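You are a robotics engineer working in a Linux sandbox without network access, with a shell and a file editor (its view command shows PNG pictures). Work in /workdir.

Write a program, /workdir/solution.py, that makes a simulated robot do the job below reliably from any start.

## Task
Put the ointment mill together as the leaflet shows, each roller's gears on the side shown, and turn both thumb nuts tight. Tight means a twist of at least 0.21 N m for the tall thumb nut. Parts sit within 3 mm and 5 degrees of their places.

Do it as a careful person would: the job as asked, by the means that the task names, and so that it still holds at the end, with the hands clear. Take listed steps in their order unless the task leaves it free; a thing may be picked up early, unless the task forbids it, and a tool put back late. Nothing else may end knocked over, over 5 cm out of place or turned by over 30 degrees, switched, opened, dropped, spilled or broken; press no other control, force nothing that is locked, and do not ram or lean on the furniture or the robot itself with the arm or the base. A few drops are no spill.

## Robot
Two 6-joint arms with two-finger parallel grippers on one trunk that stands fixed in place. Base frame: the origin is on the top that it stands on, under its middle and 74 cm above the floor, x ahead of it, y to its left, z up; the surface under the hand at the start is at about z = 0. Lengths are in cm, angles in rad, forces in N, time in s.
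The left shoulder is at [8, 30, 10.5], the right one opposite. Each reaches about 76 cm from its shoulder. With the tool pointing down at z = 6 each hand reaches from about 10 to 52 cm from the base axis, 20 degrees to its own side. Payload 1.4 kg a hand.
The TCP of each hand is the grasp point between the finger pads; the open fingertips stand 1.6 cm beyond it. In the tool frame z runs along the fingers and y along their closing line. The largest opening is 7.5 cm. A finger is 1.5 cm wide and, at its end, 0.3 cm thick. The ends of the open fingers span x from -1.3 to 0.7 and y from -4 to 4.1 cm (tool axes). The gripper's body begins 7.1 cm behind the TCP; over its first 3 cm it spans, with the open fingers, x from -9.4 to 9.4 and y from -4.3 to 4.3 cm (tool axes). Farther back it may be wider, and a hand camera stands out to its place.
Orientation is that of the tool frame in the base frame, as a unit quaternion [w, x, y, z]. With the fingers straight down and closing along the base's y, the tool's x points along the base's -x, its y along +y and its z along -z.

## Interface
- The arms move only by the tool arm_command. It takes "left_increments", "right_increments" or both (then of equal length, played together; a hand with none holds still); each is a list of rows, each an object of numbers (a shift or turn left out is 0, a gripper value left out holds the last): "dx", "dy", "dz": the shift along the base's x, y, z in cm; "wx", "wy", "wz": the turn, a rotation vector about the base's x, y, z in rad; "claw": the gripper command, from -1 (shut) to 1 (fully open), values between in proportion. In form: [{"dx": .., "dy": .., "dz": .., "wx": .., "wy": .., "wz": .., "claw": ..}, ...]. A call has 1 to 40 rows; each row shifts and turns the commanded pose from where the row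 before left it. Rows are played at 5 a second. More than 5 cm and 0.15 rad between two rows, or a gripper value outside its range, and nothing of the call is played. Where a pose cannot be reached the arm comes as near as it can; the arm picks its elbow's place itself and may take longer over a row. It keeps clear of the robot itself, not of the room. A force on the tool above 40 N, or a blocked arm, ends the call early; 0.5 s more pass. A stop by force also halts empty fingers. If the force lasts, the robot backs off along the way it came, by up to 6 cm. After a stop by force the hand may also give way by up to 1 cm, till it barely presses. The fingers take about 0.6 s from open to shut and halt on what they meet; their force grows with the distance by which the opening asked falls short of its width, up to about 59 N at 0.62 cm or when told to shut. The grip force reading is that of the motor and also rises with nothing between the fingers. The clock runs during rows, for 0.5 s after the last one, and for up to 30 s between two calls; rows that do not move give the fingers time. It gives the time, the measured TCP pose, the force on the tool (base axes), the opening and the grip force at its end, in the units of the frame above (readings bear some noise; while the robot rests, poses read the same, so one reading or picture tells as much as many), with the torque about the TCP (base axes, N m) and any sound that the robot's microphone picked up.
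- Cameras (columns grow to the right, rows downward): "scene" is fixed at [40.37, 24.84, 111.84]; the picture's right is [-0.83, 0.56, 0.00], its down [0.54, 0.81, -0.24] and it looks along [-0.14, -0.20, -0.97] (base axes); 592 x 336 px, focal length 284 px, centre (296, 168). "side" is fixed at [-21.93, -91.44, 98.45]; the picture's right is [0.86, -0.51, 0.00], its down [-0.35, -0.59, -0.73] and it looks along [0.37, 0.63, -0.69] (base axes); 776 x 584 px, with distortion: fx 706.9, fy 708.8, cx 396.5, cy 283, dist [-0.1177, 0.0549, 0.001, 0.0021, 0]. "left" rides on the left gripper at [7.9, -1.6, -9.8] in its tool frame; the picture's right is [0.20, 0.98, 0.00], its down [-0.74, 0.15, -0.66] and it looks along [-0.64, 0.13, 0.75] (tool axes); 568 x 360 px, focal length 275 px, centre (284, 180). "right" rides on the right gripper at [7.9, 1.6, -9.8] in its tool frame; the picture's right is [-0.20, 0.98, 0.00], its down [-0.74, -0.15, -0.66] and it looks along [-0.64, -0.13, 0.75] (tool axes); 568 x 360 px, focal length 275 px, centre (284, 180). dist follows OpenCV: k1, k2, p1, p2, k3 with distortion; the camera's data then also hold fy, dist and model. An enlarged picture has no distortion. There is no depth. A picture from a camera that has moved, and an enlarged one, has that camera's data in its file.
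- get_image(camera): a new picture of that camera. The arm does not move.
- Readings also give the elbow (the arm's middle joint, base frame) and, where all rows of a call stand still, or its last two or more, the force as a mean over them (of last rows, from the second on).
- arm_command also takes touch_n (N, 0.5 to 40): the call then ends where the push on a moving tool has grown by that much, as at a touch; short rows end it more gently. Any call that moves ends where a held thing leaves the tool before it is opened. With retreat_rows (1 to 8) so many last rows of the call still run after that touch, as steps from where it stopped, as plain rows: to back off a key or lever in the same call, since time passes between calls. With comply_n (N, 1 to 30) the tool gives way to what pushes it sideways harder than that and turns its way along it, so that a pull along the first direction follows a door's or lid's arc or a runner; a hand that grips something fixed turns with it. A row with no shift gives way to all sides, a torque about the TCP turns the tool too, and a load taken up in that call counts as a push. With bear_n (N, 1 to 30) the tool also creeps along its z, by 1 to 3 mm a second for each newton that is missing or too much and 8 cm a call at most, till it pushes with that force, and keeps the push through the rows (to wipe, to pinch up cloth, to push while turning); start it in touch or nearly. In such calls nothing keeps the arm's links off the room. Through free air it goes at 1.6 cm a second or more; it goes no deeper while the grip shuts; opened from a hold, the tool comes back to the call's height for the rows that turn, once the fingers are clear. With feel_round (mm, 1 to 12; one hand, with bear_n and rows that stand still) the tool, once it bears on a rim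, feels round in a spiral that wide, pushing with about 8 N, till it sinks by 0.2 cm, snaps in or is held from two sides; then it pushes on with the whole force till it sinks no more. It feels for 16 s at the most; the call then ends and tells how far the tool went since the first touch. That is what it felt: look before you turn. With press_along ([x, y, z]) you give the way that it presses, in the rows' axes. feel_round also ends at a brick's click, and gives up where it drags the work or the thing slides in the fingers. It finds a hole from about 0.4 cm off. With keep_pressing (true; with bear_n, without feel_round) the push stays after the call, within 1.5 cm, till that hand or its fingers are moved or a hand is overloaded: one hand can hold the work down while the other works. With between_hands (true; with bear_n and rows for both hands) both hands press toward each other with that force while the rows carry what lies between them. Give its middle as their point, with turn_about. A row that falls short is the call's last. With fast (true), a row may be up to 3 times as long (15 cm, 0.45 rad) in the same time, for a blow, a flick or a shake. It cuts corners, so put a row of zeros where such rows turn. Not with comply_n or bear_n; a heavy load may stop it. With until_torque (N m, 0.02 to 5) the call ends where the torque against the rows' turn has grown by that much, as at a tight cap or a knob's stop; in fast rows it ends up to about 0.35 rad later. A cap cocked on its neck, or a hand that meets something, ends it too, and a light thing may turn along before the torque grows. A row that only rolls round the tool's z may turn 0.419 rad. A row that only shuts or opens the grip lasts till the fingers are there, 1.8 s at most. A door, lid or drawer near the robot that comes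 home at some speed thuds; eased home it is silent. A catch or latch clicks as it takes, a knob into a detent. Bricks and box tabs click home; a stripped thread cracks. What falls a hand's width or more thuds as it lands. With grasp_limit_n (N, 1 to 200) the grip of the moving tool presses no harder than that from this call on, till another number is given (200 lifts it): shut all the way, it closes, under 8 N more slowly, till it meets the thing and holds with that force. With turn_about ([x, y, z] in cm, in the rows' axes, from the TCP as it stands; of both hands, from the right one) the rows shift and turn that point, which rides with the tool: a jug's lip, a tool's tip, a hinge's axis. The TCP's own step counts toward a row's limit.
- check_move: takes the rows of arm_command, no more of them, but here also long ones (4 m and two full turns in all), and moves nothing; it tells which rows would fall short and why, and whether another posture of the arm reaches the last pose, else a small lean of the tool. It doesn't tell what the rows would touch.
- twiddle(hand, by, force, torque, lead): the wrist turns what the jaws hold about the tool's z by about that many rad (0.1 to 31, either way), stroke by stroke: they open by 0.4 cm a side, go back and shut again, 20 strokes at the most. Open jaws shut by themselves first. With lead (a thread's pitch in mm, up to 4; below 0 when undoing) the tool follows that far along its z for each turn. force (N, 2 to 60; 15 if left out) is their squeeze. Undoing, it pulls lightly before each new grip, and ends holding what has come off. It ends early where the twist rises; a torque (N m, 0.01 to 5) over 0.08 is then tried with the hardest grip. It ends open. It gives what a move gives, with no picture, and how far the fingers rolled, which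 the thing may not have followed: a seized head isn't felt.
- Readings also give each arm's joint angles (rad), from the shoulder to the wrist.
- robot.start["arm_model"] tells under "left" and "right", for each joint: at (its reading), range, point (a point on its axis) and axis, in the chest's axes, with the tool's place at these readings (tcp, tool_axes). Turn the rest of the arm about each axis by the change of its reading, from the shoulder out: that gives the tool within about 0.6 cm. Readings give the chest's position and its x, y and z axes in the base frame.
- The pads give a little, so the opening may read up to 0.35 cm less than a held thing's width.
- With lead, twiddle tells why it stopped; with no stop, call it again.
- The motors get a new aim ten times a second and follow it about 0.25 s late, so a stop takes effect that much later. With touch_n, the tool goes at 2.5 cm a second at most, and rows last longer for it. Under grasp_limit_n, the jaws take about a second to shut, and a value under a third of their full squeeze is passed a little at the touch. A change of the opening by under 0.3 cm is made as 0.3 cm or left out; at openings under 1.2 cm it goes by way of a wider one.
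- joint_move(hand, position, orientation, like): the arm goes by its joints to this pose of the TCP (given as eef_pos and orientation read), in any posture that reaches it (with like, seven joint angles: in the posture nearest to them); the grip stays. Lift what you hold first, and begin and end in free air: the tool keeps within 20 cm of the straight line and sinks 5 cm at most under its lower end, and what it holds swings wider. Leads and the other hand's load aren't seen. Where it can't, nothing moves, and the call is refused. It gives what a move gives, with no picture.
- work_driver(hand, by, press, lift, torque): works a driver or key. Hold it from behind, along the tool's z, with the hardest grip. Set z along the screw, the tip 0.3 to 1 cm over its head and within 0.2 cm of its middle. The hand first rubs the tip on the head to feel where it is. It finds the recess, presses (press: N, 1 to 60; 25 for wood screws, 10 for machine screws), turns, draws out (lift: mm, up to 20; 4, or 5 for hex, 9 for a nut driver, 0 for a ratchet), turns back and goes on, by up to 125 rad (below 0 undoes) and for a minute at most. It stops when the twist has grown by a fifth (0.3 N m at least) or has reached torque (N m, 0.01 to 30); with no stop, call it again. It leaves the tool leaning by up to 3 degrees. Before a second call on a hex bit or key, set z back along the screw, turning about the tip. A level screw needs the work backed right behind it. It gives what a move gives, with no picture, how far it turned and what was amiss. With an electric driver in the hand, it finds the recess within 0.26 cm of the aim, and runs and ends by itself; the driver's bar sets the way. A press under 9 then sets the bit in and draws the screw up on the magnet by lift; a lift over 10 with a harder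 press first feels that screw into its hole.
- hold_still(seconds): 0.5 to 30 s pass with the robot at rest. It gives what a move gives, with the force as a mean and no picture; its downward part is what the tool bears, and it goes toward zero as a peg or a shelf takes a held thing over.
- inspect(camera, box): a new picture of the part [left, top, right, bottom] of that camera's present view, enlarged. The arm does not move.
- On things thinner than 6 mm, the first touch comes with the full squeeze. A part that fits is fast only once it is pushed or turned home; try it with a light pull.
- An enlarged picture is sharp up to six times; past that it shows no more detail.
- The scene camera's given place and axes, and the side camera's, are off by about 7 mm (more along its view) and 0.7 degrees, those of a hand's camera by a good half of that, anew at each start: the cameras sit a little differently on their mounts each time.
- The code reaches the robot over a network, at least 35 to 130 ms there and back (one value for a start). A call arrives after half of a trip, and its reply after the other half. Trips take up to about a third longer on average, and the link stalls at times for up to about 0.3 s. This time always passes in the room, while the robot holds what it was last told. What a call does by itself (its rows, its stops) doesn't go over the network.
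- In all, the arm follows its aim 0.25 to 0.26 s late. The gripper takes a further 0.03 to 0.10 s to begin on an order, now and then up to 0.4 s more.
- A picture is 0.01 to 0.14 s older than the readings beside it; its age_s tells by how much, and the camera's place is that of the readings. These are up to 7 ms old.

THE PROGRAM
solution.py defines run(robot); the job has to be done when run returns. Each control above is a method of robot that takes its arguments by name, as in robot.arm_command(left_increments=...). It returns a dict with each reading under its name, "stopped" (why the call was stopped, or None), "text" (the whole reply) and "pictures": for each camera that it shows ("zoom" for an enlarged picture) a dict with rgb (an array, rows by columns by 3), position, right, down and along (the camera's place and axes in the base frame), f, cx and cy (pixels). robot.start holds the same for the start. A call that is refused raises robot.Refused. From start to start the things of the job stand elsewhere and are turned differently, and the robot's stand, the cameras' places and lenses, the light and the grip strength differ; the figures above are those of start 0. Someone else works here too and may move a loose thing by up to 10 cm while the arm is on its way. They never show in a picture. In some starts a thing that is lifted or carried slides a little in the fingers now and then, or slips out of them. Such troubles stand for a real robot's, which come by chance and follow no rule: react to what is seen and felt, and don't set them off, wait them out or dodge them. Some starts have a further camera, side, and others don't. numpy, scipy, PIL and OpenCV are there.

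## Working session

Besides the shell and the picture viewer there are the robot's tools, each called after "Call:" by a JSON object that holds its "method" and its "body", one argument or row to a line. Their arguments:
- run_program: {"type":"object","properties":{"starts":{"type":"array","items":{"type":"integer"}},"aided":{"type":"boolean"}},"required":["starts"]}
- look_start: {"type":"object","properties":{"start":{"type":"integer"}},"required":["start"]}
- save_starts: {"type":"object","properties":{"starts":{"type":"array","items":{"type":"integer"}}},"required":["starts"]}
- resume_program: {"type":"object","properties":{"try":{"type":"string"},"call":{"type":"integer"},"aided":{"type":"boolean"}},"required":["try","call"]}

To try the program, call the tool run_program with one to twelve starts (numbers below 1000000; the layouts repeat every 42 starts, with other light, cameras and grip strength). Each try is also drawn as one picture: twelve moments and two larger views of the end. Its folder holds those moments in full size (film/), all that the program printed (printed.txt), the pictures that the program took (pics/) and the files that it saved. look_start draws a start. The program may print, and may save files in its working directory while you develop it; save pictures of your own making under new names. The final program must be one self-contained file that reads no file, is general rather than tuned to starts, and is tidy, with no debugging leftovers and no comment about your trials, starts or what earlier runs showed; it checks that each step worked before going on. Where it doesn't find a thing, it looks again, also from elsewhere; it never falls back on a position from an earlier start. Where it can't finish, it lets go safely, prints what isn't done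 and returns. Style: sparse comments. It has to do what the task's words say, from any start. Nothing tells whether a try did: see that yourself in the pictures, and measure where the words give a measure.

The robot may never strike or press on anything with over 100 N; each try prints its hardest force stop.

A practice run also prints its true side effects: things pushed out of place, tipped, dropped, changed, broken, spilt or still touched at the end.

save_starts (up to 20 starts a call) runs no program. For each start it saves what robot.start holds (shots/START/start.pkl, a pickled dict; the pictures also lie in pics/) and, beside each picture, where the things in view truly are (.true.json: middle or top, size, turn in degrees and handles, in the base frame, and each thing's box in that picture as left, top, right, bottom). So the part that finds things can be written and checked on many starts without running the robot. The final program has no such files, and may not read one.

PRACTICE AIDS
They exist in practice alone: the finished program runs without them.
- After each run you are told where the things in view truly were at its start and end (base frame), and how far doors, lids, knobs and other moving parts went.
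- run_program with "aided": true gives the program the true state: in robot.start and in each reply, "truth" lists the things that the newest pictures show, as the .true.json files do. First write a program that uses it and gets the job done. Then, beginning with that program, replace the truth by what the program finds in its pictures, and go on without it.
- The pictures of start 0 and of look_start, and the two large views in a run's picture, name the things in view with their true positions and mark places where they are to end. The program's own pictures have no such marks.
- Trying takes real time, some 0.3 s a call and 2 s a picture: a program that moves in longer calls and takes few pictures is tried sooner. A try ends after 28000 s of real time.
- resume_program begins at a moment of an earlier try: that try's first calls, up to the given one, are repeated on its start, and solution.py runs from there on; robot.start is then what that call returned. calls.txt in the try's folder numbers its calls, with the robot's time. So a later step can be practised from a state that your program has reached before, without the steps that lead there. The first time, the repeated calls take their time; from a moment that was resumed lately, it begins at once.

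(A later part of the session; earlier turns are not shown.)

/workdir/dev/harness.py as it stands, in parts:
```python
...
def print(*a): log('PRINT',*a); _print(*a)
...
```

```bash
cd /workdir && cat src/e_arm.py; cat mk.sh; ls dev | head -80; cat tr lg fl
```

```text
# ---------------------------------------------------------------- arms

LOW = np.array([-2.4, -1.2, 0.5, -1.5, -1.3, -2.03])
HIGH = np.array([2.4, 1.9, 2.9, 1.5, 1.3, 2.03])
STANCES = np.array([(2.0, -0.2, 1.5, 1.4, 0, 0), (0.1, -0.65, 1.8, 1.4, 0, 0), (1.1, -0.65, 1.8, 1.4, 0, 0),
                    (0.0, 0.5, 0.7, 1.4, 0, 0), (0.8, 0.55, 0.7, 1.4, 0, 0), (1.8, 0.55, 0.7, 1.4, 0, 0)])
WRIST_TO_TOOL = ry(PI) @ shift(4.4, 0, 16.63)
FRICTION = np.array([0.010, 0.0175, 0.018, 0.021, 0.016, 0.016])
SHOULDER, ELBOW, STEERING = np.eye(6)[1], np.eye(6)[2], [0, 3, 4, 5]
STIFFNESS = np.array([8000, 8000, 8000, 1000, 1000, 1000])
LEAST_STEP = np.array([0.003, 0.007, 0.010, 0.005, 0.006, 0.004])
STEP_SCATTER = np.array([0.002, 0.004, 0.006, 0.003, 0.002, 0.002])
SWING = np.array([0.009, 0, 0, 0.028, 0.015, 0.03])
FULL_OPENING = 7.5
LINKS = [Model([box((-3.5, 3.5), (-4.5, 4.5), (-3, 30))]), Model([box((-3.5, 28), (-4.5, 4.5), (-3, 9.5))]),
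         Model([box((-4, 4), (-4, 4), (-10.5, 3.5))])]


class Arm:
    """One arm. Its true joint angles q are those read plus offsets that are found by looking."""

    def __init__(self, robot, name, side):
        self.robot, self.name, self.side = robot, name, side
        self.correction = np.eye(4)
        self.offset = np.zeros(6)
        self.stiction = {way: np.full(6, 0.005) for way in BOTH}
        self.barred = np.empty((0, 6))
        self.load = self.hold = None
        self.note(robot.start)
        self.aim = self.read
        self.mount = inv(self.tool) @ camera_pose(robot.start["pictures"][name])

    @property
    def base(self):
        return self.correction @ shift(6, 30 * self.side, 10.5)

    def links(self, q):
        q = np.asarray(q, float)
        shoulder = self.base @ rz(q[..., 0]) @ shift(2) @ ry(q[..., 1])
        elbow = shoulder @ shift(z=26.4) @ ry(q[..., 2] - PI / 2)
        forearm = elbow @ shift(24.5, 0, 6) @ ry(q[..., 3] - PI / 2)
        return shoulder, elbow, forearm, forearm @ shift(z=-7.4) @ rx(q[..., 4]) @ rz(q[..., 5]) @ WRIST_TO_TOOL

    def fk(self, q):
        return self.links(q)[3]

    def ik(self, T):
        W = inv(self.base) @ T @ inv(WRIST_TO_TOOL)
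        swing = np.arctan2(W[..., 1, 3], W[..., 0, 3])
        W = rz(-swing) @ W
        pitch = np.arctan2(W[..., 0, 2], W[..., 2, 2])
        r, z = W[..., 0, 3] - 2 + 7.4 * np.sin(pitch), W[..., 2, 3] + 7.4 * np.cos(pitch)
        upper, fore = 26.4, np.hypot(24.5, 6)
        bend = np.arccos(np.clip((r * r + z * z - upper ** 2 - fore ** 2) / (2 * upper * fore), -1, 1))
        lean = np.arctan2(r, z) - np.arctan2(fore * np.sin(bend), upper + fore * np.cos(bend))
        bend = bend + np.arctan2(6, 24.5)
        return np.stack([swing, lean, bend, pitch + PI - lean - bend, -np.arcsin(np.clip(W[..., 1, 2], -1, 1)),
                         np.arctan2(W[..., 1, 0], W[..., 1, 1])], -1)

    def reach(self, T):
        """Joint angles for tool poses, leaned outward about the finger ends as far as the joints need."""
        for _ in range(8):
            q = self.ik(T)
            excess = np.maximum((q - self.offset - HIGH)[..., 3], (LOW + self.offset - q)[..., 2]) + 0.01
            hinge = shift(*np.moveaxis(apply(T, (0, 0, TIP)), -1, 0)) @ rz(q[..., 0])
            T = hinge @ ry(-0.4 * np.clip(excess, 0, 0.3)) @ inv(hinge) @ T
        return q

    def reserve(self, q):
        """How far these angles are from the joints' ends."""
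        return np.minimum(q - self.offset - LOW, HIGH + self.offset - q).min(-1)

    @property
    def q(self):
        return self.read + self.offset

    @property
    def tool(self):
        return self.fk(self.q)

    def friction(self, q):
        """How far each motor's aim has to lead for the joint to move."""
        return FRICTION + 0.0176 * SHOULDER * np.maximum(np.sin(q[..., 1:2]), -0.6)

    def sag(self, q):
        """What the motors' aim needs on top of these angles to bear the weight."""
        own = np.array([0, -0.004, -0.003, 0, 0, 0])
        if not self.load:
            return own
        heights = apply(self.fk(q[..., None, :] + 1e-4 * np.eye(7, 6)) @ self.hold, self.load.model.middle)[..., 2]
        return own + self.load.kind.weight * (heights[..., :6] - heights[..., 6:]) / 1e-4 / STIFFNESS

    @property
    def hand(self):
        return hand_model(self.side, round(max(self.opening, 0) * 5) / 5)

    def body(self, q):
        return list(zip(LINKS + [self.hand[0]], self.links(q)))

    def stance(self, i=0):
        return STANCES[i] * (self.side, 1, 1, 1, 1, 1) + self.offset

    def note(self, reply):
        w, x, y, z = reply[self.name + "_orientation"]
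        self.read = self.ik(self.correction @ pose(Rotation.from_quat([x, y, z, w]).as_matrix(), reply[self.name + "_eef_pos"]))
        self.opening = reply[self.name + "_gripper_width"]
        self.moment = reply[self.name + "_moment"]

    def command(self, rows, **options):
        """Gives the reason if the rows were cut short; the motors' aim is then set anew."""
        reply = self.robot.arm_command(**{self.name + "_increments": rows}, **options)
        self.note(reply)
        stopped = reply["stopped"]
        if any("out of reach" in key for key in reply):
            stopped, self.barred = "it may not go there", np.vstack([self.barred, self.q])
        if stopped:
            self.aim = self.read
            with contextlib.suppress(self.robot.Refused):
                self.jump(self.q)
        return stopped

    def play(self, aims, **options):
        """Drives the motors through these aims, a row for each where the step allows."""
        rows = []
        for aim in np.clip(aims, LOW - 0.025, HIGH + 0.025):
            for n in itertools.count(2):
                T = inv(self.correction) @ self.fk(np.linspace(self.aim, aim, n))
                moves, turns = np.diff(T[:, :3, 3], axis=0), rotvec(T[1:] @ inv(T[:-1]))
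                if norm(moves, axis=1).max() < 4.9 and norm(turns, axis=1).max() < 0.147:
                    break
            rows += [dict(zip(("dx", "dy", "dz", "wx", "wy", "wz"), row)) for row in np.c_[moves, turns].tolist()]
            self.aim = aim
        for first in range(0, len(rows), 40):
            stopped = self.command(rows[first:first + 40], **options)
            if stopped:
                raise Trouble(f"the {self.name} arm stopped: {stopped}")

    def jump(self, q):
        """Goes there by the robot's own joint move, after which the motors' aim is known exactly."""
        T = inv(self.correction) @ self.fk(q - self.offset)
        x, y, z, w = Rotation.from_matrix(T[:3, :3]).as_quat()
        self.note(self.robot.joint_move(hand=self.name, position=T[:3, 3].tolist(), orientation=[w, x, y, z]))
        self.aim = q - self.offset

    def follow(self, path, **options):
        """Follows joint angles, with each motor's aim leading by its friction."""
        path = np.vstack([self.q, path])
        lead = self.friction(path[1:]) * np.clip(np.diff(path, axis=0) / 0.001, -1, 1)
        path = path - self.offset + self.sag(path)
        self.play([path[0] + 0.7 * lead[0], *(path[1:] + lead), path[-1] + lead[-1], path[-1]], **options)

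    def line(self, goal, step=0.8):
        """Moves the tool straight to the goal."""
        d = gap(self.tool, goal)
        n = int(max(norm(d[:3]), 20 * norm(d[3:])) / step) + 1
        path = self.reach(np.array([self.tool @ nudge(d * (i + 1) / n) for i in range(n)]))
        if self.reserve(path).min() < -0.03:
            raise Trouble(f"the {self.name} arm does not reach there")
        self.follow(path)

    def pulse(self, step):
        """Makes the joints slip by a small step, and learns how hard each sticks."""
        before, way = self.read, np.sign(step)
        centre = before + self.sag(self.q) + step
        lead = way * (self.friction(self.q) + np.where(way > 0, self.stiction[1], self.stiction[-1]))
        self.play([centre + lead, centre + lead, centre])
        short = np.clip((step - self.read + before) * way, -0.008, 0.008)
        for s in BOTH:
            self.stiction[s] = np.clip(self.stiction[s] + 0.6 * short * (way == s), -0.008, 0.022)

    def miss(self, goal, points, tolerance, coast):
        """How far these points of the tool are from the goal, in tolerances, and how each joint changes that.

        With coast, the goal lies lower and is to be reached later by the shoulder alone."""
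        T = self.fk(self.q + 1e-4 * np.eye(7, 6))
        rows = np.c_[((apply(T, points) - apply(goal, points)) / tolerance).reshape(7, -1), gap(goal, T)[:, 3:] / 0.04]
        off, J = rows[6], (rows[:6] - rows[6]).T / 1e-4
        heights = np.arange(len(points)) * 3 + 2
        return [x - coast * np.multiply.outer(J[:, 1], x[heights].sum(0) / J[heights, 1].sum()) for x in (off, J)]

    def trim(self, goal, points, tolerance, coast=False, tries=8):
        """Pulses joints till the points are within the tolerance, along the base's axes. Gives the count of pulses."""
        joints = STEERING if coast else range(6)
        for attempt in range(tries + 1):
            off, J = self.miss(goal, points, tolerance, coast)
            if abs(off).max() < 1 + 0.6 * attempt / tries or attempt == tries:
                return attempt
            options = []
            for used in (list(c) for n in range(1, 7) for c in itertools.combinations(joints, n)):
                step, d = np.zeros(6), np.linalg.lstsq(J[:, used], -off, rcond=None)[0]
                step[used] = np.sign(d) * np.clip(abs(d), LEAST_STEP[used], 0.06)
                options.append((norm(off + J @ step) ** 2 + norm(J[:, used] * STEP_SCATTER[used]) ** 2, step))
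            self.pulse(min(options, key=lambda option: option[0])[1])

    def steer(self, goal, points):
        """The step of base and wrist that puts these points over the goal."""
        off, J = self.miss(goal, points, 0.15, True)
        return np.linalg.lstsq(J[:, STEERING], -off, rcond=None)[0].clip(-0.04, 0.04) @ np.eye(6)[STEERING]

    def lowering(self, depth):
        return SHOULDER * depth / (norm(self.tool[:2, 3] - self.base[:2, 3]) - 2)

    def dip(self, depth):
        """Lowers the tool by the shoulder alone, while friction holds the other joints."""
        step = self.lowering(depth)
        lead = (self.friction(self.q) + 0.7 * self.stiction[1 if depth > 0 else -1].clip(0)) * np.sign(step)
        self.play(self.read + self.sag(self.q) + [*np.linspace(lead, step + lead, 4), step + lead, step])

    def jiggle(self, step, press, size):
        """Bears down by the shoulder while base and wrist take a step and swing about it, swelling and dying away."""
        rows, press = np.arange(36)[:, None], press * (SHOULDER + 0.45 * ELBOW)
        waves = np.sin(2 * PI * rows / (5.0, 3.3, 1, 5.6, 6.3, 4.4) + rng.uniform(0, 2 * PI, 6))
        swing = (FRICTION * (SWING > 0) + size * SWING * np.sin(PI * rows / 35)) * waves + 0.4 * press * SHOULDER * (waves - 1)
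        down = self.friction(self.q) * SHOULDER + press
        self.play(self.read + step + self.sag(self.q) + [*(swing + down), down, down, press])

    def claw(self, opening):
        self.command([{"claw": float(np.clip(2 * opening / FULL_OPENING - 1, -1, 1))}, {"dx": 0.0}], grasp_limit_n=200)

    def holds(self, kind, grip):
        return max(0.1, kind.width(grip) - 0.5) < self.opening < kind.width(grip) + 0.4

    @property
    def loaded(self):
        return self.load and self.holds(self.load.kind, inv(self.hold))

    def rest(self):
        self.note(self.robot.hold_still(seconds=0.5))


#!/bin/bash
cd /workdir; cat src/*.py dev/harness.py dev/$1.py > solution.py; python3 -m py_compile solution.py
M0.pk
M1.pk
a1.py
a10.py
a11.py
a12.py
a13.py
a14.py
a15.py
a16.py
a2.py
a3.py
a4.py
a5.py
a6.py
a7.py
a8.py
a9.py
anc2.pk
anc_025.pkl
anc_027.pkl
ba.py
ds.py
e1.py
e2.py
e3.py
e4.py
e5.py
e6.py
e7.py
e8.py
e9.py
e_.py
ed.py
eng.py
g1.py
g2.py
harness.py
he.pkl
he.py
he2.py
he3.py
he4.py
k0.py
kin0.py
lay.py
lib.py
m.png
m1.py
m2.png
m2.py
m321a.png
m321b.png
mont.py
n1.py
old_geom.py
p.py
panel0.png
panel1.png
pf.py
pf2.py
pf3.py
riv_bar.pkl
riv_nut.pkl
src_025
src_029
src_034
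src_037
t1.py
t10.py
t11.py
t12.py
t13.py
t14.py
t15.py
t16.py
t17.py
t18.py
t19.py
t2.py
#!/bin/bash
for d in /workdir/runs/$(printf %03d $1)_start${2:-*}; do echo -n "${d##*start}: "; grep -E "TROUBLE|KEY|STOPPED|EXC|CHECK .* False" $d/log.txt | sed 's/#[0-9]* / /; s/TROUBLE //; s/ looks.*//' | cut -c1-${W:-75} | uniq -c -f1 | sed 's/^ *1 //; s/^ *\([0-9]*\) \([0-9]\)/\1x \2/' | tr '\n' ';'; echo; done
#!/bin/bash
# lg RUN START [from-regex] [grep -v regex]
sed -n "/${3:-CHECKPOINT 0}/,\$p" /workdir/runs/$(printf %03d $1)_start$2{,_*}/log.txt 2>/dev/null | grep -Ev "${4:-ZZZ}" | sed 's/ frame \[[^]]*\] -90//; s/ myaw / y/' | cut -c1-${W:-140}
#!/bin/bash
sed 's/mine-true.*//; s/err.*] w/w/; s/#[0-9]* / /' | awk '/fit v/{k=$3 $4; if(k==p){next}; p=k;print;next}{p="";print}'
```

```bash
cd /workdir && cat dev/harness.py | cut -c1-260; cat dev/x2.py; cat dev/x4.py dev/x5.py dev/x7.py dev/x8.py | cut -c1-200
```

```text
# ================================================================ dev harness
import pickle as _pk, time as _tm, os as _os, glob as _gl, json as _js, traceback as _tb
np.set_printoptions(precision=2,suppress=True,linewidth=200)
_L=open('log.txt','w'); _S=dict(clock=0,calls=0,n=0,truth={},wr=[],bench=None)
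CFG=globals().get('CFG',{})
def log(*a): _L.write(f"{_S['clock']:.0f}#{_S['calls']} "+' '.join(' '.join(map(str,a)).split()).replace('[ ','[')+'\n'); _L.flush()
_print=print
def print(*a): log('PRINT',*a); _print(*a)
class _Proxy:
    def __init__(s,r): s._r=r; s.start=r.start; s.Refused=r.Refused
    def __getattr__(s,k):
        f=getattr(s._r,k)
        def g(**kw):
            r=f(**kw); _S['calls']+=1; _S['clock']=r.get('clock',_S['clock']); _S['reply']=r
            if r.get('truth'): _S['truth']=r['truth']
            if r.get('stopped'): log('STOPPED',r['stopped'])
            for key in r:
                if key not in('stopped','text','taken','truth','pictures','clock') and not key.startswith(('left_','right_','chest')) and not key.startswith('stop') and 'joints allow' not in key and 'times;' not in key: log('KEY',key,r[key])
            return r
        return g
def _wrap(cls,name):
    def deco(f):
        old=getattr(cls,name,None)
        if old: setattr(cls,name,lambda s,*a,**k:f(old,s,*a,**k))
    return deco
def _name(model): return next((k.name for k in (FRAME,RACK,LEAFLET,*LOOSE) if k.model is model),'?')
def _dots(im,view,model,T,covers,k=1,good=(0,255,0)):
    P,uv,n=view.edges(model,T,covers)
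    if len(P)<1: return 0
    o,w=view.steps(uv,n,3); ok=((abs(o)<1.2)&(w>.3)).any(1)
    for q,g in zip(uv,ok): cv2.circle(im,tuple(int(v) for v in (q*k-.5)*16),12,good if g else (0,0,255),-1,cv2.LINE_AA,4)
    return len(P)
def _fit(old,s,model,prior,spread,covers=(),*a,**k):
    _S['depth']=_S.get('depth',0)+1
    try: T,share,_=found=old(s,model,prior,spread,covers,*a,**k)
    finally: _S['depth']-=1
    if type(s) is View and not _S['depth']:
        if not hasattr(s,'im'): _S['n']+=1; s.no=_S['n']; s.fits=[]; s.im=((cv2.resize(s.rgb[...,::-1],None,fx=1.5,fy=1.5,interpolation=cv2.INTER_CUBIC)/255)**.7*255).astype(np.uint8)
        n=_dots(s.im,s,model,T,covers,1.5,(0,255,0) if model is FRAME.model else (255,255,0)); cv2.imwrite(f'v{s.no:03d}.jpg',s.im[::-1,::-1])
        m=shift(*apply(prior,model.middle)); d=gap(m,T@inv(prior)@m); kind=next((k for k in LOOSE if k.model is model),None)
        log(f'  fit v{s.no} {_name(model)} q{share*100:.0f} n{n}',f'p{s.painted(kind,T,covers)*100:.0f}' if kind else '',d[:3],np.round(d[3:]*1e3).astype(int))
        if hasattr(s,'info'):
            C=inv(s.camera); s.fits.append(dict(name=_name(model),prior=C@prior,T=C@T,share=share,covers=[(_name(m),C@X,g) for m,X,g in covers]))
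            _pk.dump(dict(s.info,fits=s.fits,png=cv2.imencode('.png',s.rgb)[1],camera=s.camera,colour=s.table_colour),open(f'v{s.no:03d}.pkl','wb'))
    return found
_wrap(View,'fit')(_fit); _wrap(View,'best_fit')(_fit)
@_wrap(Bench,'look')
def _f(old,s,arm,*a,**k):
    v=old(s,arm,*a,**k); v.info=dict(side=arm.side,opening=arm.opening,mount=arm.mount,read=arm.read,truth=_S['truth'],frame=s.frame.T,load=arm.load and arm.load.kind.name); return v
@_wrap(Arm,'trim')
def _f(old,s,goal,points,*a,**k):
    e=lambda:(apply(s.tool,points)-apply(goal,points)).mean(0); e0=e(); n=old(s,goal,points,*a,**k); log('  trim',k,e0,'->',e(),n); return n
@_wrap(Arm,'follow')
def _f(old,s,path,*a,**k):
    old(s,path,*a,**k); log('  follow',s.name[0],len(path),s.tool[:3,3].round(1),'err',(s.tool-s.fk(path[-1]))[:3,3],np.round((s.q-path[-1])*1e3).astype(int),'w',s.opening)
@_wrap(Arm,'play')
def _f(old,s,aims,*a,**k):
    import sys; b=s.read; a0=s.aim; who=sys._getframe(2).f_code.co_name; loc=sys._getframe(2).f_locals
    try: return old(s,aims,*a,**k)
    finally: _S['wr'].append(dict(t=_S['clock'],arm=s.name,who=who,before=b,aim0=a0,aims=np.array(aims)[-12:],after=s.read,sag=s.sag(s.q),M=s.moment,load=s.load and s.load.kind.name,w=s.load and s.load.kind.weight,hold=s.hold,step=loc.get('step')))
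def _yaw(T): return np.degrees(np.arctan2(T[1,0],T[0,0]))
def _cmp(b):
    out=[]
    for t in b.things:
        key={'red roller':'red g','yellow roller':'yellow','green roller':'green'}.get(t.kind.name,t.kind.name)
        tr=[u for u in b.robot.start.get('truth',[]) if key in u['name']]; c=apply(t.T,t.model.middle)
        if tr: u=min(tr,key=lambda u:norm(c-u['centre'])); out.append(f"{key}{(c-u['centre'])[:2].round(1)}{(_yaw(t.T)-u['yaw']+45)%90-45:.0f}")
        else: out.append(f'{key}@{c[:2].round(1)}{_yaw(t.T):.0f}')
    return ' '.join(out)
@_wrap(Bench,'identify')
def _f(old,s,plan,*a,**k):
    t0=_tm.process_time(); r=old(s,plan,*a,**k); im=plan.rgb[...,::-1].copy(); _S['n']+=1
    _pk.dump((plan.eye,cv2.imencode('.png',plan.rgb)[1],np.packbits(plan.seen),plan.table_colour),open(f"plan{_S['n']:03d}.pkl",'wb'))
    for t in s.things: _dots(im,plan,t.model,t.T,())
    cv2.imwrite(f"v{_S['n']:03d}.jpg",im); log('identify v%d'%_S['n'],f'{_tm.process_time()-t0:.0f}s missing',[k.name for k in r],_cmp(s)); return r
@_wrap(Bench,'route')
def _f(old,s,*a,**k):
    t0=_tm.process_time()
    try: return old(s,*a,**k)
    finally:
        if _tm.process_time()-t0>1: log('  route time',round(_tm.process_time()-t0,1))
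@_wrap(Bench,'calibrate')
def _f(old,s):
    m=[a.mount for a in s.arms]; old(s)
    for a,x in zip(s.arms,m): log('calib',np.round(a.offset*1e3),gap(x,a.mount)*[1,1,1,1e3,1e3,1e3])
    log(_cmp(s))
def _key(kind): return {'red roller':'red g','yellow roller':'yellow','green roller':'green'}.get(kind.name,kind.name)
def _true(b,kind,T):
    """truth of the thing (relative to the frame) and the error of T against it"""
    tr=[u for u in _S['truth'] if _key(kind) in u['name']]; fr=[u for u in [*_S['truth'],*b.robot.start.get('truth',[])] if 'frame' in u['name']]
    if not tr or not fr: return ''
    c=apply(T,kind.model.middle)-b.frame.T[:3,3]; o=np.array(fr[0]['centre'])*(1,1,0); u=min(tr,key=lambda u:norm(c+o-u['centre']))
    return f"TRUE {(u['centre']-o).round(1)} yaw {u['yaw']:.0f} tilt {u.get('tilt')} mine-true {(c+o-u['centre']).round(1)} myaw {_yaw(T):.0f} frame {fr[0]['centre'][:2]} {fr[0]['yaw']:.0f}"
@_wrap(Job,'next_move')
def _f(old,s,thing,*a,**k):
    r=old(s,thing,*a,**k); log('MOVE',thing.kind.name,r[0].name,'grip',r[1][:3,3].round(1),r[1][:3,2],'from',thing.T[:3,3].round(1),'tilt',round(np.degrees(np.arccos(min(1,thing.T[2,2])))),'to',r[2].args[-1][:3,3].round(1),round(r[2].args[-1][2,2],2),getattr(r
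@_wrap(Job,'grips')
def _f(old,s,arm,thing,*a,**k):
    r=old(s,arm,thing,*a,**k)
    if len(a)<3 or a[2]<.1: log('  grips',arm.name,np.flatnonzero(np.isfinite(r[0]))[:12])
    return r
@_wrap(Bench,'inspect_load')
def _f(old,s,arm,*a,**k):
    r=old(s,arm,*a,**k); log('  load',(inv(s.frame.T)@arm.tool@arm.hold)[:3,3],_true(s,arm.load.kind,arm.tool@arm.hold),'F',np.round(_S['reply'].get(arm.name+'_ft_force',0))); return r
@_wrap(Job,'check')
def _f(old,s,arm,thing,*a,**k):
    n=_S['n']
    try: return old(s,arm,thing,*a,**k)
    finally: log('CHECK',thing.kind.name,thing.fitted,'looks',_S['n']-n,_true(s,thing.kind,thing.T))
@_wrap(Arm,'claw')
def _f(old,s,*a,**k):
    T=s.tool; old(s,*a,**k); log('  claw',a,s.opening,(s.tool-T)[:3,3])
@_wrap(Arm,'dip')
def _f(old,s,d,*a,**k):
    T=s.tool; old(s,d,*a,**k); log('  dip',round(d,2),(s.tool-T)[:3,3])
@_wrap(Arm,'jiggle')
def _f(old,s,m,*a,**k):
    T=s.tool; old(s,m,*a,**k); log('  jiggle',np.round(a,2),(s.tool-T)[:3,3],np.round(m*1e3).astype(int))
@_wrap(Job,'withstands')
def _f(old,s,arm,nut):
    c=_S['calls']; r=old(s,arm,nut); log('TWIST',r,_S['calls']-c,arm.moment[2],'z %.2f'%nut.T[2,3],_true(s,NUT,nut.T)[:32]); return r
@_wrap(Bench,'hunt')
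def _f(old,s,thing):
    arm=s.arms[int(apply(thing.T,thing.model.middle)[1]<0)]; T0=thing.T; t0=_tm.process_time(); n=_S['n']; _S['hunt']=[]
    try: old(s,thing)
    finally:
        _S['depth']=0; V=_S.pop('hunt')
        _pk.dump(dict(kind=thing.kind.name,T0=T0,T=thing.T,known=[(t.kind.name,t.T) for t in s.known],truth=_S['truth'],side=arm.side,opening=arm.opening,
            views=[(cv2.imencode('.png',v.rgb)[1],v.camera,v.table_colour,[(_name(m),X,g) for m,X,g in c]) for v,c in V]),open(f'hunt{n:03d}.pkl','wb'))
        for v,c in V: v.fit(thing.model,thing.T,[.01]*3+[.001]*3,c)
        log('HUNT',n,thing.kind.name,thing in s.things,f'{_tm.process_time()-t0:.0f}s tilt',round(np.degrees(np.arccos(np.clip(thing.T[2,2],-1,1)))),_true(s,thing.kind,thing.T))
@_wrap(View,'mute')
def _f(old,s,kind,covers): _S['depth']=1; _S['hunt'].append((s,covers)); old(s,kind,covers)
@_wrap(Job,'measure')
def _f(old,s,*a,**k): _S['found']=old(s,*a,**k); return _S['found']
def _exc(old,s,*a,**k):
    try: return old(s,*a,**k)
    except Trouble: raise
    except Exception: log('EXC',[f'{f.name}:{f.lineno}' for f in _tb.extract_tb(__import__('sys').exc_info()[2]) if f.name not in('_f','<lambda>','_exc')],_tb.format_exc().splitlines()[-1]); raise
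for _n in('install','prepare','regroup'): _wrap(Job,_n)(_exc)
@_wrap(Plan,'refit')
def _f(old,s,model,T,reach,*a):
    r=old(s,model,T,reach,*a)
    if reach>1: log('FRAMEFIT',gap(T,r.T),r.share)
    return r
Trouble.__init__=lambda s,m:(Exception.__init__(s,m),log('TROUBLE',m))[0]
class _P(_pk.Pickler):
    def persistent_id(s,o):
        for k,v in _NAMED.items():
            if o is v: return k
        if isinstance(o,type) and globals().get(o.__name__) is o: return 'cls:'+o.__name__
class _U(_pk.Unpickler):
    def persistent_load(s,k): return globals()[k[4:]] if k.startswith('cls:') else _NAMED[k]
_NAMED={k:v for k,v in globals().items() if isinstance(v,Kind)}
_NAMED.update({k+'.m':v.model for k,v in list(_NAMED.items())})
def checkpoint(b,tag):
    keep={k:vars(b.plan).pop(k) for k in('colours','image','slopes','table') if k in vars(b.plan)}
    _P(open(f"ck_{_S['clock']}.pkl",'wb')).dump((b,b.robot.start,_S['calls'],_S['n'],_S['reply'].get('left_eef_pos'),_S['reply'].get('right_eef_pos'))); vars(b.plan).update(keep)
    log('CHECKPOINT',tag,f'cpu {_tm.process_time():.0f}')
_run=globals().get('run')
def run(robot):
    r=_NAMED['robot']=_Proxy(robot); b=None
    if robot.start.get('clock',1)>0:
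        c=robot.start['clock']
        for f in sorted(_gl.glob('/workdir/runs/*/ck_*.pkl'),key=lambda f:abs(float(f.split('ck_')[1][:-4])-c)):
            b,r.start,_S['calls'],_S['n'],pl,pr=_U(open(f,'rb')).load()
            if norm(np.r_[pl,pr]-np.r_[robot.start['left_eef_pos'],robot.start['right_eef_pos']])<.5: break
        log('resumed',f,c); _S['clock']=c; _S['reply']=robot.start
    try: main(r,b)
    except BaseException: log('EXC',[f'{f.name}:{f.lineno}' for f in _tb.extract_tb(__import__('sys').exc_info()[2]) if f.name not in('_f','<lambda>')],_tb.format_exc().splitlines()[-1]); _print(_tb.format_exc()[-100:])
    finally:
        _pk.dump(_S['wr'],open('wr.pkl','wb')); log('END cpu',round(_tm.process_time()),'rss',__import__('resource').getrusage(0).ru_maxrss//1000)
def main(robot,b):
    if b is None:
        b=Job(robot); b.done=CFG.get('first',0); b.persist(b.prepare)
    for seat in SEATS[b.done:]:
        b.tried.clear(); b.placed.clear(); b.arms[0].rest(); checkpoint(b,b.done)
        b.persist(b.install,seat)
        b.done+=1
    for arm in b.arms: b.stand(arm)
    log('DONE')
def tip(b,th,seat,angle):
    for _ in range(4):
        arm,grip,_=b.next_move(th,seat)
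        if b.pick(arm,th,grip,3): break
    sp=b.spots(th); sp=sp[sp[:,2,2]>.9]; g=inv(arm.hold)
    sp=np.vstack([sp@R for R in (rx([angle,-angle]) if th.kind is BAR else np.vstack([rx([angle,-angle]),ry([angle,-angle])]))])
    sp=shift(z=np.maximum(.2-lowest(th.model,sp),1.2-lowest(hand_model(arm.side,7)[0],sp@g)))@sp
    c=b.strain(arm,sp@g,4.5,.1)+rng.uniform(0,4,len(sp))+sp[:,2,3]; sp=sp[np.argsort(c)[:min(60,np.isfinite(c).sum())]]
    T=sp[np.argmax(b.clearance(arm,arm.reach(sp@g),7)>.4)]
    b.travel(arm,arm.reach(shift(*LIFT)@T@g)); arm.line(T@g); arm.load=None; arm.claw(7); arm.line(withdrawn(arm.tool)); th.T=T; th.fitted=False
def main(robot,b):
    if b is None:
        b=Job(robot); b.done=0; b.persist(b.prepare)
        if CFG.get('leaf'):
            L=next((t for t in b.things if t.kind is LEAFLET),None)
            if L:
                p=apply(L.T,(-7.3,-10,4.4)); a=b.arms[int(p[1]<0)]; Q=b.viewpoints(a,p,15,24); C=a.fk(Q)@a.mount; b.travel(a,Q[np.argmax(C[:,0,2])]); v=b.look(a); u=v.project(p[None])[0]
                robot.inspect(camera=a.name,box=np.r_[u-(110,70),u+(110,70)].clip(0).tolist())
        for th in [t for t in b.things if t.kind in(BAR,NUT)]:
            try: tip(b,th,SEATS[4 if th.kind is BAR else 7],.8 if th.kind is BAR else rng.uniform(.8,1.5))
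            except Exception:
                log('tip failed',_tb.format_exc()[-200:])
                for a in b.arms: b.free_hand(a)
        b.survey(True)
    for i in (0,4,5,7,8)[b.done:]:
        b.tried.clear(); b.placed.clear(); b.arms[0].rest(); checkpoint(b,i)
        b.persist(b.bring,SEATS[i]); b.done+=1
    for arm in b.arms: b.stand(arm)
    log('DONE')
CFG['leaf']=1
def main(robot,b):
    R=np.random.default_rng(int(abs(sum(robot.start['left_eef_pos'])+robot.start['pictures']['scene']['position'][0])*1000))
    drop=[{0,4,6,9},{1,5,6,7},{3,4,6,8},{2,5,6,9},{4,5,6,7}][R.integers(5)]; log('DROPS',drop)
    old=Job.fit_in
    def fit_in(s,seat,arm,T):
        i=SEATS.index(seat)
        if i not in drop: return old(s,seat,arm,T)
        drop.remove(i)
        G=shift(*(seat.approach+R.normal(0,(2,2,.3),(60,3))).T)@T@rz(R.normal(0,.3,60))@inv(arm.hold); q=arm.reach(G)
        s.travel(arm,q[np.argmax((arm.reserve(q)>0)&(s.clearance(arm,q,coarse=True)>1.2))]); log('DROP',seat.kind.name)
        arm.claw(arm.opening+1.5); arm.claw(0); raise Trouble('dropped on purpose')
    Job.fit_in=fit_in
    def persist(s,step,*a):
        for attempt in range(5):
            try:
                if attempt: s.regroup(attempt>1)
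                return step(*a)
            except Exception:
                if attempt==4: raise
    b=Job(robot); b.persist(b.prepare)
    for i,seat in enumerate(SEATS):
        b.done=i; b.tried.clear(); b.placed.clear(); b.arms[0].rest(); checkpoint(b,i)
        persist(b,b.bring,seat)
    log('DONE')
_wrap(Job,'bring')(_exc)
def main(robot,b):
    b=Job(robot); b.persist(b.prepare)
    for i in range(3):
        b.tried.clear(); b.persist(b.install,SEATS[0]); b.placed[SEATS[0]].fitted=i==2
    for seat in SEATS[7:9]: b.persist(b.bring,seat)
    log('DONE')
def main(robot,b):
    b=Job(robot); b.persist(b.prepare)
    for seat in SEATS[4:6]: b.persist(b.install,seat)
    for i in range(5):
        b.tried.clear(); b.persist(b.install,SEATS[6]); b.placed[SEATS[6]].fitted=i==4
    log('DONE')
```

```bash
cd /workdir && W=200 ./lg 34 300 "CHECKPOINT 7" | head -60
```

```text
783#400 CHECKPOINT 7 cpu 134
783#400 grips left [6 7 8 9 10 11 12 13 14]
783#400 grips right [6 7]
783#400 grips left [2 3 4 5 6 7 8 9 13 14 15 16]
783#400 grips right [2 3 4 5 6 7 8 9 13 14 15 16]
783#400 MOVE thumb nut left grip [-0.3 -0. 3.3] [0.34 -0. -0.94] from [49.7 10.5 -0. ] tilt 0 to [34.4 1.7 13.7] 1.0 fit_in
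793#402 follow r 38 [-4.1 -52.2 24.7] err [0.05 0.17 -0.08] [-1 -3 4 4 0 0] w 6.41
803#404 follow l 36 [48.5 11. 8.1] err [-0.1 -0.02 -0.13] [1 -6 14 -10 -6 4] w 5.83
804#405 claw (np.float64(6.35),) 6.34 [-0.01 -0.01 0. ]
805#407 fit v98 thumb nut q83 n70 p93 [-0.55 0.72 -0.23] [1 -3 -8]
805#407 fit v98 thumb nut q83 n70 p93 [-0.55 0.72 -0.23] [1 -3 -8]
805#407 fit v98 thumb nut q83 n69 p92 [0.24 0.02 -0.22] [1 -2 -5]
805#407 fit v98 thumb nut q83 n69 p92 [0.24 0.02 -0.22] [1 -2 -5]
805#407 fit v98 thumb nut q51 n63 p93 [-0.47 -0.14 0.25] [0 0 -51]
805#407 fit v98 thumb nut q51 n63 p93 [-0.47 -0.13 0.25] [0 0 -41]
805#407 fit v98 thumb nut q37 n74 p84 [-0.25 0.1 0.29] [-1 1 45]
805#407 fit v98 thumb nut q41 n74 p78 [-0.11 0.15 0.67] [0 1 27]
805#407 fit v98 thumb nut q57 n71 p84 [-0.15 -0.1 1.27] [0 -1 -20]
805#407 fit v98 thumb nut q57 n71 p84 [-0.15 -0.1 1.27] [0 -1 -13]
812#408 follow l 3 [48.3 11.6 5.8] err [-0.05 -0. -0.21] [-1 3 2 -1 2 2] w 6.34
813#410 fit v99 thumb nut q82 n71 p95 [-0. 0.03 0.03] [1 -1 -4]
813#410 fit v99 thumb nut q82 n71 p95 [-0.01 0.03 0.03] [1 -1 -4]
816#411 follow l 4 [48.9 11.3 3.2] err [0.02 -0.09 -0.06] [-2 2 0 -3 0 -2] w 6.34
817#413 fit v100 thumb nut q81 n73 p96 [-0.08 -0.05 0.01] [0 0 -26]
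817#413 fit v100 thumb nut q81 n73 p96 [-0.08 -0.05 0.01] [0 0 -26]
817#413 trim {} [0.09 -0.02 0.08] -> [0.09 -0.02 0.08] 0
819#414 claw (0,) 2.63 [0.03 0.06 0.01]
821#415 follow l 6 [48.9 11.3 7.6] err [0.01 -0.06 -0.12] [-2 2 2 -3 3 1] w 2.63
822#417 fit v101 thumb nut q84 n52 p93 [0. 0.01 0.01] [5 10 0]
822#417 fit v101 thumb nut q85 n52 p93 [0.03 0.01 -0.02] [5 16 0]
822#417 load [19.58 15.45 4.18] TRUE [19.8 15.1 5.8] yaw 75 tilt 0 mine-true [-0.6 0.8 -0.2] y-24 F 0
826#418 follow l 12 [34.1 1.8 20.4] err [-0.01 -0.02 0.3 ] [-3 -10 4 -7 6 3] w 2.63
828#420 fit v102 ? q81 n519 [-0.01 0.08 -0.07] [-6 -4 1]
828#420 fit v102 thumb nut q86 n52 p91 [0. 0. -0.] [2 3 0]
828#420 fit v102 thumb nut q87 n52 p91 [0.04 -0.02 -0.04] [1 6 0]
828#420 load [4.69 6.07 17.09] TRUE [4.6 6.2 18.6] yaw 56 tilt 1 mine-true [-0.1 -0. -0.1] y-44 F 0
830#421 follow l 3 [34.1 1.8 18.4] err [0.07 -0.12 -0.11] [2 5 -3 -2 -7 -2] w 2.63
832#423 fit v103 ? q77 n504 [0.03 0.05 -0.01] [0 -2 -2]
832#423 fit v103 thumb nut q86 n52 p93 [0. 0. -0.] [1 2 0]
832#423 fit v103 thumb nut q86 n52 p94 [0.02 -0.01 -0.02] [0 4 0]
832#423 load [4.56 6.13 14.99] TRUE [4.5 6.3 16.5] yaw 55 tilt 3 mine-true [-0.1 -0. -0.1] y-44 F 0
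832#423 trim {} [0.03 -0.18 0.08] -> [0.03 -0.18 0.08] 0
836#426 trim {'coast': True} [-0.03 -0.12 0.69] -> [-0.12 0.04 0.63] 3
837#428 fit v104 ? q76 n509 [-0.01 -0.02 0.01] [-1 0 -1]
837#428 fit v104 thumb nut q86 n52 p95 [-0. 0. -0.] [1 3 0]
837#428 fit v104 thumb nut q86 n52 p95 [0.01 -0.01 -0.01] [0 6 0]
837#428 load [4.48 6.32 14.93] TRUE [4.4 6.5 16.4] yaw 56 tilt 2 mine-true [-0.1 -0.1 -0. ] y-43 F 0
837#428 trim {} [-0.07 0. 0.02] -> [-0.07 0. 0.02] 0
837#428 trim {'coast': True} [-0.13 0.06 0.63] -> [-0.13 0.06 0.63] 0
840#429 dip 1.33 [0.18 -0.2 -1.2 ]
841#431 fit v105 ? q77 n494 [-0.06 0.02 0. ] [0 4 0]
841#431 fit v105 thumb nut q83 n52 p96 [0. 0. 0.] [4 3 0]
841#431 fit v105 thumb nut q84 n52 p96 [0.03 -0.01 -0.02] [7 3 -1]
841#431 load [4.61 6.15 13.74] TRUE [4.6 6.2 15.2] yaw 57 tilt 0 mine-true [-0.1 0. -0. ] y-43 F 0
844#432 follow l 2 [34.2 1.7 17.2] err [0.05 -0.17 0.11] [-2 7 -14 6 2 4] w 2.63
845#434 fit v106 ? q75 n502 [0.04 -0.02 0.03] [0 -2 -1]
845#434 fit v106 thumb nut q83 n52 p95 [-0.01 0. -0. ] [10 11 0]
845#434 fit v106 thumb nut q84 n52 p96 [0.02 -0.02 -0.03] [13 15 -1]
845#434 load [4.62 6.15 13.76] TRUE [4.6 6.3 15.2] yaw 57 tilt 0 mine-true [-0.1 -0.1 0. ] y-44 F 0
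847#435 claw (np.float64(5.15),) 5.11 [-0.02 -0.02 -0. ]
```

```bash
cd /workdir && cat > dev/a17.py <<'E'
import re,glob,numpy as np,sys
rows=[]
for f in sorted(sum((glob.glob(f'/workdir/runs/{r}_start*/log.txt') for r in sys.argv[1:]),[])):
    L=open(f).read().splitlines()
    for i,l in enumerate(L):
        if 'MOVE thumb nut' in l and 'fit_in' in l:
            z=[float(x) for x in re.findall(r'\[([^\]]*)\]',l)[1].split()]
            p=round(np.degrees(np.arctan2(-z[0],-z[2]))/10)*10
            last=None;res='';nj=0;nd=0
            for m in L[i+1:]:
                if ' load [' in m: last=m
                if 'jiggle' in m: nj+=1
                if ' dip ' in m: nd+=1
                if 'CHECK thumb' in m or 'TROUBLE' in m or 'MOVE' in m: res=m;break
            if last is None or 'TRUE' not in last: continue
            a=[[float(x) for x in g.split()] for g in re.findall(r'\[([^\]]*)\]',last)]
            rows.append((p,f.split('/')[-2],a[0],a[1],a[2],nd,nj,res.split(' ',1)[1][:50]))
from collections import Counter
print(Counter(r[0] for r in rows))
for p in sorted(set(r[0] for r in rows)):
    R=[r for r in rows if r[0]==p and 'CHECK' in r[-1]]
    if not R: continue
    e=np.array([r[4] for r in R]); t=np.array([r[3] for r in R])
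    print(p,len(R),'err',e.mean(0).round(2),e.std(0).round(2),'true z',t[:,2].min(),t[:,2].max(),'dips',np.mean([r[5] for r in R]).round(1),'jig',np.mean([r[6] for r in R]).round(1),'ok',sum('True' in r[-1] for r in R))
for r in rows:
    if r[0]>0 or 'True' not in r[-1] or r[3][2]>15.3: print(r)
E
ls runs | cut -c1-3 | uniq -c | tail -16 | tr '\n' ' '; python dev/a17.py 025 026 027 028 029 030 031 032 033 034
```

```text
      2 022       8 023       8 024      12 025       4 026      12 027      10 028      12 029       1 030       1 031       1 032       8 033      12 034       1 035       1 036      12 037 Traceback (most recent call last):
  File "/workdir/dev/a17.py", line 16, in <module>
    a=[[float(x) for x in g.split()] for g in re.findall(r'\[([^\]]*)\]',last)]
        ~~~~~^^^
ValueError: could not convert string to float: '30.4,'
```

```bash
cd /workdir && sed -i "s/for x in g.split()\] for g in re.findall(r'\\\\\[(\[^\\\\\]\]\*)\\\\\]',last)\]/XX/" dev/a17.py; python - <<'E'
s=open('/workdir/dev/a17.py').read()
import re
i=s.index('            a=[[float');j=s.index('\n',i)
s=s[:i]+"            a=[[float(x) for x in g.split()] for g in re.findall(r'\\[([^\\]]*)\\]',last)[:3]]"+s[j:]
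open('/workdir/dev/a17.py','w').write(s)
E
python dev/a17.py 025 026 027 028 029 030 031 032 033 034
```

```text
Counter({-20: 60, -30: 21, 20: 7, -40: 5, 50: 4, -50: 4, 40: 3, -10: 3, 10: 1})
-50 4 err [0.02 0.08 0.08] [0.13 0.26 0.08] true z 15.2 15.2 dips 1.0 jig 1.2 ok 4
-40 5 err [0.14 0.02 0.  ] [0.17 0.04 0.  ] true z 15.2 15.3 dips 1.0 jig 0.8 ok 5
-30 19 err [ 0.15 -0.07  0.01] [0.15 0.13 0.06] true z 15.2 15.2 dips 1.4 jig 1.8 ok 19
-20 54 err [ 0.1   0.02 -0.02] [0.16 0.16 0.12] true z 14.7 15.3 dips 1.3 jig 1.2 ok 54
-10 3 err [-0.13  0.13 -0.03] [0.17 0.05 0.05] true z 15.2 15.2 dips 1.0 jig 1.0 ok 3
10 1 err [-0.2  0.3 -0.1] [0. 0. 0.] true z 15.2 15.2 dips 1.0 jig 1.0 ok 1
20 6 err [-0.17 -0.02 -0.  ] [0.09 0.15 0.16] true z 15.2 15.2 dips 2.7 jig 2.7 ok 6
40 3 err [ 0.1   0.03 -0.23] [0.08 0.21 0.31] true z 15.2 15.8 dips 2.3 jig 3.0 ok 3
50 4 err [ 0.1   0.05 -0.02] [0.07 0.09 0.04] true z 15.2 15.2 dips 1.0 jig 1.0 ok 4
(-30, '026_start19', [11.3, 47.97, 4.39], [11.5, 47.6, 6.0], [0.1, 0.3, -0.2], 0, 0, 'MOVE drip pan right grip [-5.9 -1.6 2.1] [0. 0.34 ')
(20, '026_start19', [4.6, 6.25, 13.65], [4.6, 6.3, 15.2], [0.0, -0.1, -0.1], 1, 0, 'CHECK thumb nut True looks 1 TRUE [4.6 6.2 15.2] y')
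(50, '026_start19', [4.69, -6.29, 13.74], [4.6, -6.3, 15.2], [0.1, -0.0, -0.0], 1, 1, 'CHECK thumb nut True looks 1 TRUE [4.6 -6.3 15.2] ')
(-20, '026_start22', [23.97, 33.3, 3.86], [24.4, 33.0, 5.4], [-1.5, 1.1, -0.1], 0, 0, 'MOVE thumb nut left grip [0.3 0. 3.3] [-0.34 0. -0')
(20, '026_start22', [-5.74, 52.37, 4.59], [-4.8, 52.5, 6.1], [-2.6, -0.4, -0.1], 0, 0, 'MOVE drip pan left grip [-5.9 -0.8 2.1] [-0. -0.5 ')
(-20, '026_start23', [18.56, 17.42, 4.15], [18.7, 17.2, 5.8], [-0.4, 0.5, -0.2], 0, 0, 'MOVE thumb nut left grip [-0.5 -0. 3.2] [0.5 -0. -')
(-30, '026_start23', [20.36, 48.01, 4.26], [20.5, 47.5, 5.9], [-0.8, 0.8, -0.1], 0, 0, 'MOVE drip pan right grip [-5.9 -2.8 2.2] [0. 0.17 ')
(40, '026_start23', [4.69, 6.44, 13.28], [4.6, 6.2, 15.2], [0.0, 0.3, -0.5], 1, 0, 'CHECK thumb nut True looks 1 TRUE [4.6 6.2 15.2] y')
(50, '026_start23', [4.7, -6.31, 13.72], [4.6, -6.3, 15.2], [0.2, 0.0, -0.0], 1, 0, 'CHECK thumb nut True looks 1 TRUE [4.6 -6.3 15.2] ')
(20, '027_start146', [4.44, 6.15, 14.04], [4.6, 6.2, 15.2], [-0.1, -0.1, 0.3], 9, 10, 'CHECK thumb nut True looks 1 TRUE [4.6 6.2 15.2] y')
(50, '027_start146', [4.66, -6.27, 13.79], [4.6, -6.3, 15.2], [0.0, -0.0, 0.0], 1, 1, 'CHECK thumb nut True looks 1 TRUE [4.6 -6.3 15.2] ')
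(40, '027_start150', [4.5, -6.31, 14.0], [4.6, -6.2, 15.2], [0.1, 0.0, 0.2], 1, 3, 'CHECK thumb nut True looks 1 TRUE [4.6 -6.2 15.2] ')
(20, '027_start153', [4.56, 6.32, 13.52], [4.6, 6.2, 15.2], [-0.2, 0.3, -0.2], 3, 4, 'CHECK thumb nut True looks 1 TRUE [4.6 6.2 15.2] y')
(-20, '028_start158', [-3.23, 16.92, 4.58], [-2.6, 16.7, 6.0], [-0.9, 0.2, 0.0], 0, 0, 'TROUBLE dropped on purpose')
(20, '028_start158', [4.54, 6.18, 13.63], [4.6, 6.3, 15.2], [-0.2, -0.0, -0.1], 1, 0, 'CHECK thumb nut True looks 1 TRUE [4.6 6.2 15.2] y')
(50, '028_start158', [4.6, -6.17, 13.66], [4.6, -6.3, 15.2], [0.1, 0.2, -0.1], 1, 2, 'CHECK thumb nut True looks 1 TRUE [4.6 -6.3 15.2] ')
(-20, '028_start161', [-6.96, 27.92, 4.77], [-6.7, 27.6, 6.1], [-0.3, 0.3, 0.1], 0, 0, 'TROUBLE dropped on purpose')
(40, '028_start161', [5.06, -6.48, 13.93], [4.9, -6.3, 15.8], [0.2, -0.2, -0.4], 5, 6, 'CHECK thumb nut True looks 1 TRUE [6.5 -6.5 14. ] ')
(-20, '028_start162', [7.73, 53.3, 4.48], [8.2, 53.0, 5.9], [-0.9, 0.4, 0.0], 0, 0, 'TROUBLE dropped on purpose')
(-20, '028_start165', [15.98, 15.66, 4.27], [16.0, 15.3, 5.8], [-0.1, 0.4, -0.1], 0, 0, 'TROUBLE dropped on purpose')
(20, '034_start304', [4.45, 6.13, 13.9], [4.6, 6.3, 15.2], [-0.3, -0.1, 0.1], 1, 2, 'CHECK thumb nut True looks 1 TRUE [4.6 6.3 15.2] y')
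(20, '034_start305', [4.51, -6.22, 13.73], [4.6, -6.2, 15.2], [-0.2, -0.1, -0.0], 1, 0, 'CHECK thumb nut True looks 1 TRUE [4.6 -6.2 15.2] ')
(10, '034_start308', [4.56, 6.38, 13.64], [4.6, 6.2, 15.2], [-0.2, 0.3, -0.1], 1, 1, 'CHECK thumb nut True looks 1 TRUE [4.6 6.2 15.2] y')
```

```bash
cd /workdir && cat dev/t9.py | cut -c1-240; echo ----; cat dev/t5.py | cut -c1-240; echo ---; cat dev/ed.py; nproc
```

```text
# planner feasibility after a thing has been moved by up to 10 cm
src=open('/workdir/dev/t5.py').read().split("if __name__")[0]; exec(src)
R=np.random.default_rng(int(sys.argv[1])); N=int(sys.argv[2]); far=float(sys.argv[3])
done=0
while done<N:
    s=int(R.integers(42)); j=fake(bench(s))
    k=int(R.choice([0,4,5,6,7,8,9])); seat=SEATS[k]
    if sum(t.kind is seat.kind for t in j.things)<1+(k in(4,5,7,8)): continue
    for se in SEATS[:k]:
        th=next((t for t in j.things if t.kind is se.kind and not t.fitted),None)
        if th: th.T=j.frame.T@se.T; th.fitted=True
    th=next(t for t in j.things if t.kind is seat.kind and not t.fitted)
    a=R.uniform(-PI,PI); d=R.uniform(5,10); p=th.T[:3,3]+d*np.array([np.cos(a),np.sin(a),0]); yaw=np.arctan2(th.T[1,0],th.T[0,0])+R.normal(0,.3)
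    rest=th.kind.rests[1] if th.kind is NUT and R.random()<.4 else th.kind.rests[0]
    th.T=shift(*p)@rz(yaw)@rest; P=apply(th.T,th.model.skin)
    if min(norm(p[:2]-(6,30*x)) for x in BOTH)<far: continue
    if min(m.distance(apply(inv(T),P),3).min() for m,T in [(t.model,t.T) for t in j.besides(th)]+[(FIXTURES,np.eye(4))])<1 or P[:,0].min()<0 or P[:,0].max()>74: continue
    done+=1; T0=th.T; r=attempt(j,seat)
    print('F' if 'FAIL' in r else 'o',s,th.kind.name,T0[:2,3].round(),'R%.0f'%min(norm(p[:2]-(6,30*x)) for x in BOTH),'yaw%.0f'%np.degrees(yaw),'lying'*int(T0[2,2]<.9),r,flush=True)
----
exec(open('/workdir/dev/lib.py').read())
from types import SimpleNamespace as NS
KEY={'frame':FRAME,'leaflet':LEAFLET,'rack':RACK,'red':RED,'yellow':YELLOW,'green':GREEN,'pan':PAN,'chute':CHUTE,'hopper':HOPPER,'bar':BAR,'nut':NUT}
def bench(s):
    j=Job(NS(start=pickle.load(open(f'/workdir/shots/{s}/start.pkl','rb'))))
    for t in truth(s):
        w=t['name'].split(); k=KEY.get(w[0] if w[-1]=='roller' else w[-1])
        if k: j.things.append(Thing(k,shift(*t['centre'][:2],3.9 if k in ROLLERS else 0)@rz(np.radians(t['yaw']+(0 if k in(RACK,*ROLLERS) else 90)))@shift(-k.model.middle[0])))
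    j.frame=next(t for t in j.things if t.kind is FRAME); j.plan=Plan(np.array([30,0,120.])); j.plan.seen[:]=True; j.plan.table=j.plan.seen.copy(); j.plan.table[0]=False
    for a in j.arms: a.read=STANCES[0]*(a.side,1,1,1,1,1)
    return j
def fake(j):
    """plays the plan without a robot"""
    j.trace=''
    def go(a,q):
        o=j.other(a)
        if not o.load and abs(o.q-o.stance()).max()>.1:
            try: j.route(o,o.stance())
            except Trouble: j.trace+='Y'
            o.read=o.stance()
        try: j.route(a,q)
        except Trouble: j.trace+='X'
        a.read=q
    def pick(a,th,g,reach):
        go(a,a.reach(withdrawn(th.T@g))); a.opening=th.kind.width(g); o=j.other(a); g0=g; g=min(th.kind.grips,key=lambda x:norm(x-g))
        a.read=a.reach(shift(*LIFT*(not o.load))@th.T@g0); a.load,a.hold=th,inv(g)
        if o.load: o.load=None; o.opening+=2; o.read=o.reach(withdrawn(o.tool))
        j.trace+='/'*round(norm(gap(g,g0)[3:])/.2)+a.name[0]; return True
    def down(a,T,up=LIFT):
        th,g=a.load,inv(a.hold); go(a,a.reach(shift(*up)@T@g)); a.load=None; th.T=T; a.opening+=th.kind.slack; a.read=a.reach(withdrawn(T@g))
        j.trace+=f"{np.degrees(np.arccos(-(T@g)[2,2])):.0f}"+'_'*int(T[2,2]<.9 and th.kind not in ROLLERS); return th
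    def fit(seat,a,T): down(a,T,seat.approach).fitted=True
    def look(a): j.trace+='H'
    j.travel,j.pick,j.put_down,j.fit_in,j.look,j.inspect_load=go,pick,down,fit,look,lambda *a:1
    return j
def attempt(j,seat):
    j.trace=''
    try: j.bring(seat)
    except Trouble as e:
        j.trace+='FAIL'; th=next(t for t in j.things if t.kind is seat.kind and not t.fitted); th.T=j.frame.T@seat.T; th.fitted=True
        for a in j.arms: a.load=None; a.read=a.stance()
    return j.trace
if __name__=='__main__':
  for s in map(int,sys.argv[1:]):
    j=fake(bench(s)); t0=time.time()
    out=[seat.kind.name.split()[0 if seat.kind in ROLLERS else -1][:3]+':'+attempt(j,seat) for seat in SEATS]
    print(s,j.frame.T[:2,3].round(),f'{time.time()-t0:.0f}s',' '.join(out),flush=True)
---
def sub(f,a,b,n=1):
    p='/workdir/'+('' if '/' in f else 'src/')+f; s=open(p).read()
    assert s.count(a)>=1,('missing',f,a[:70]); assert n==0 or s.count(a)==n,('many',s.count(a),f,a[:70])
    open(p,'w').write(s.replace(a,b))
def span(f,a,z,b):
    p='/workdir/'+('' if '/' in f else 'src/')+f; s=open(p).read(); assert s.count(a)==1,(s.count(a),f,a); i=s.index(a); j=s.index(z,i+1) if z else len(s)
    open(p,'w').write(s[:i]+b+s[j:])
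2
```

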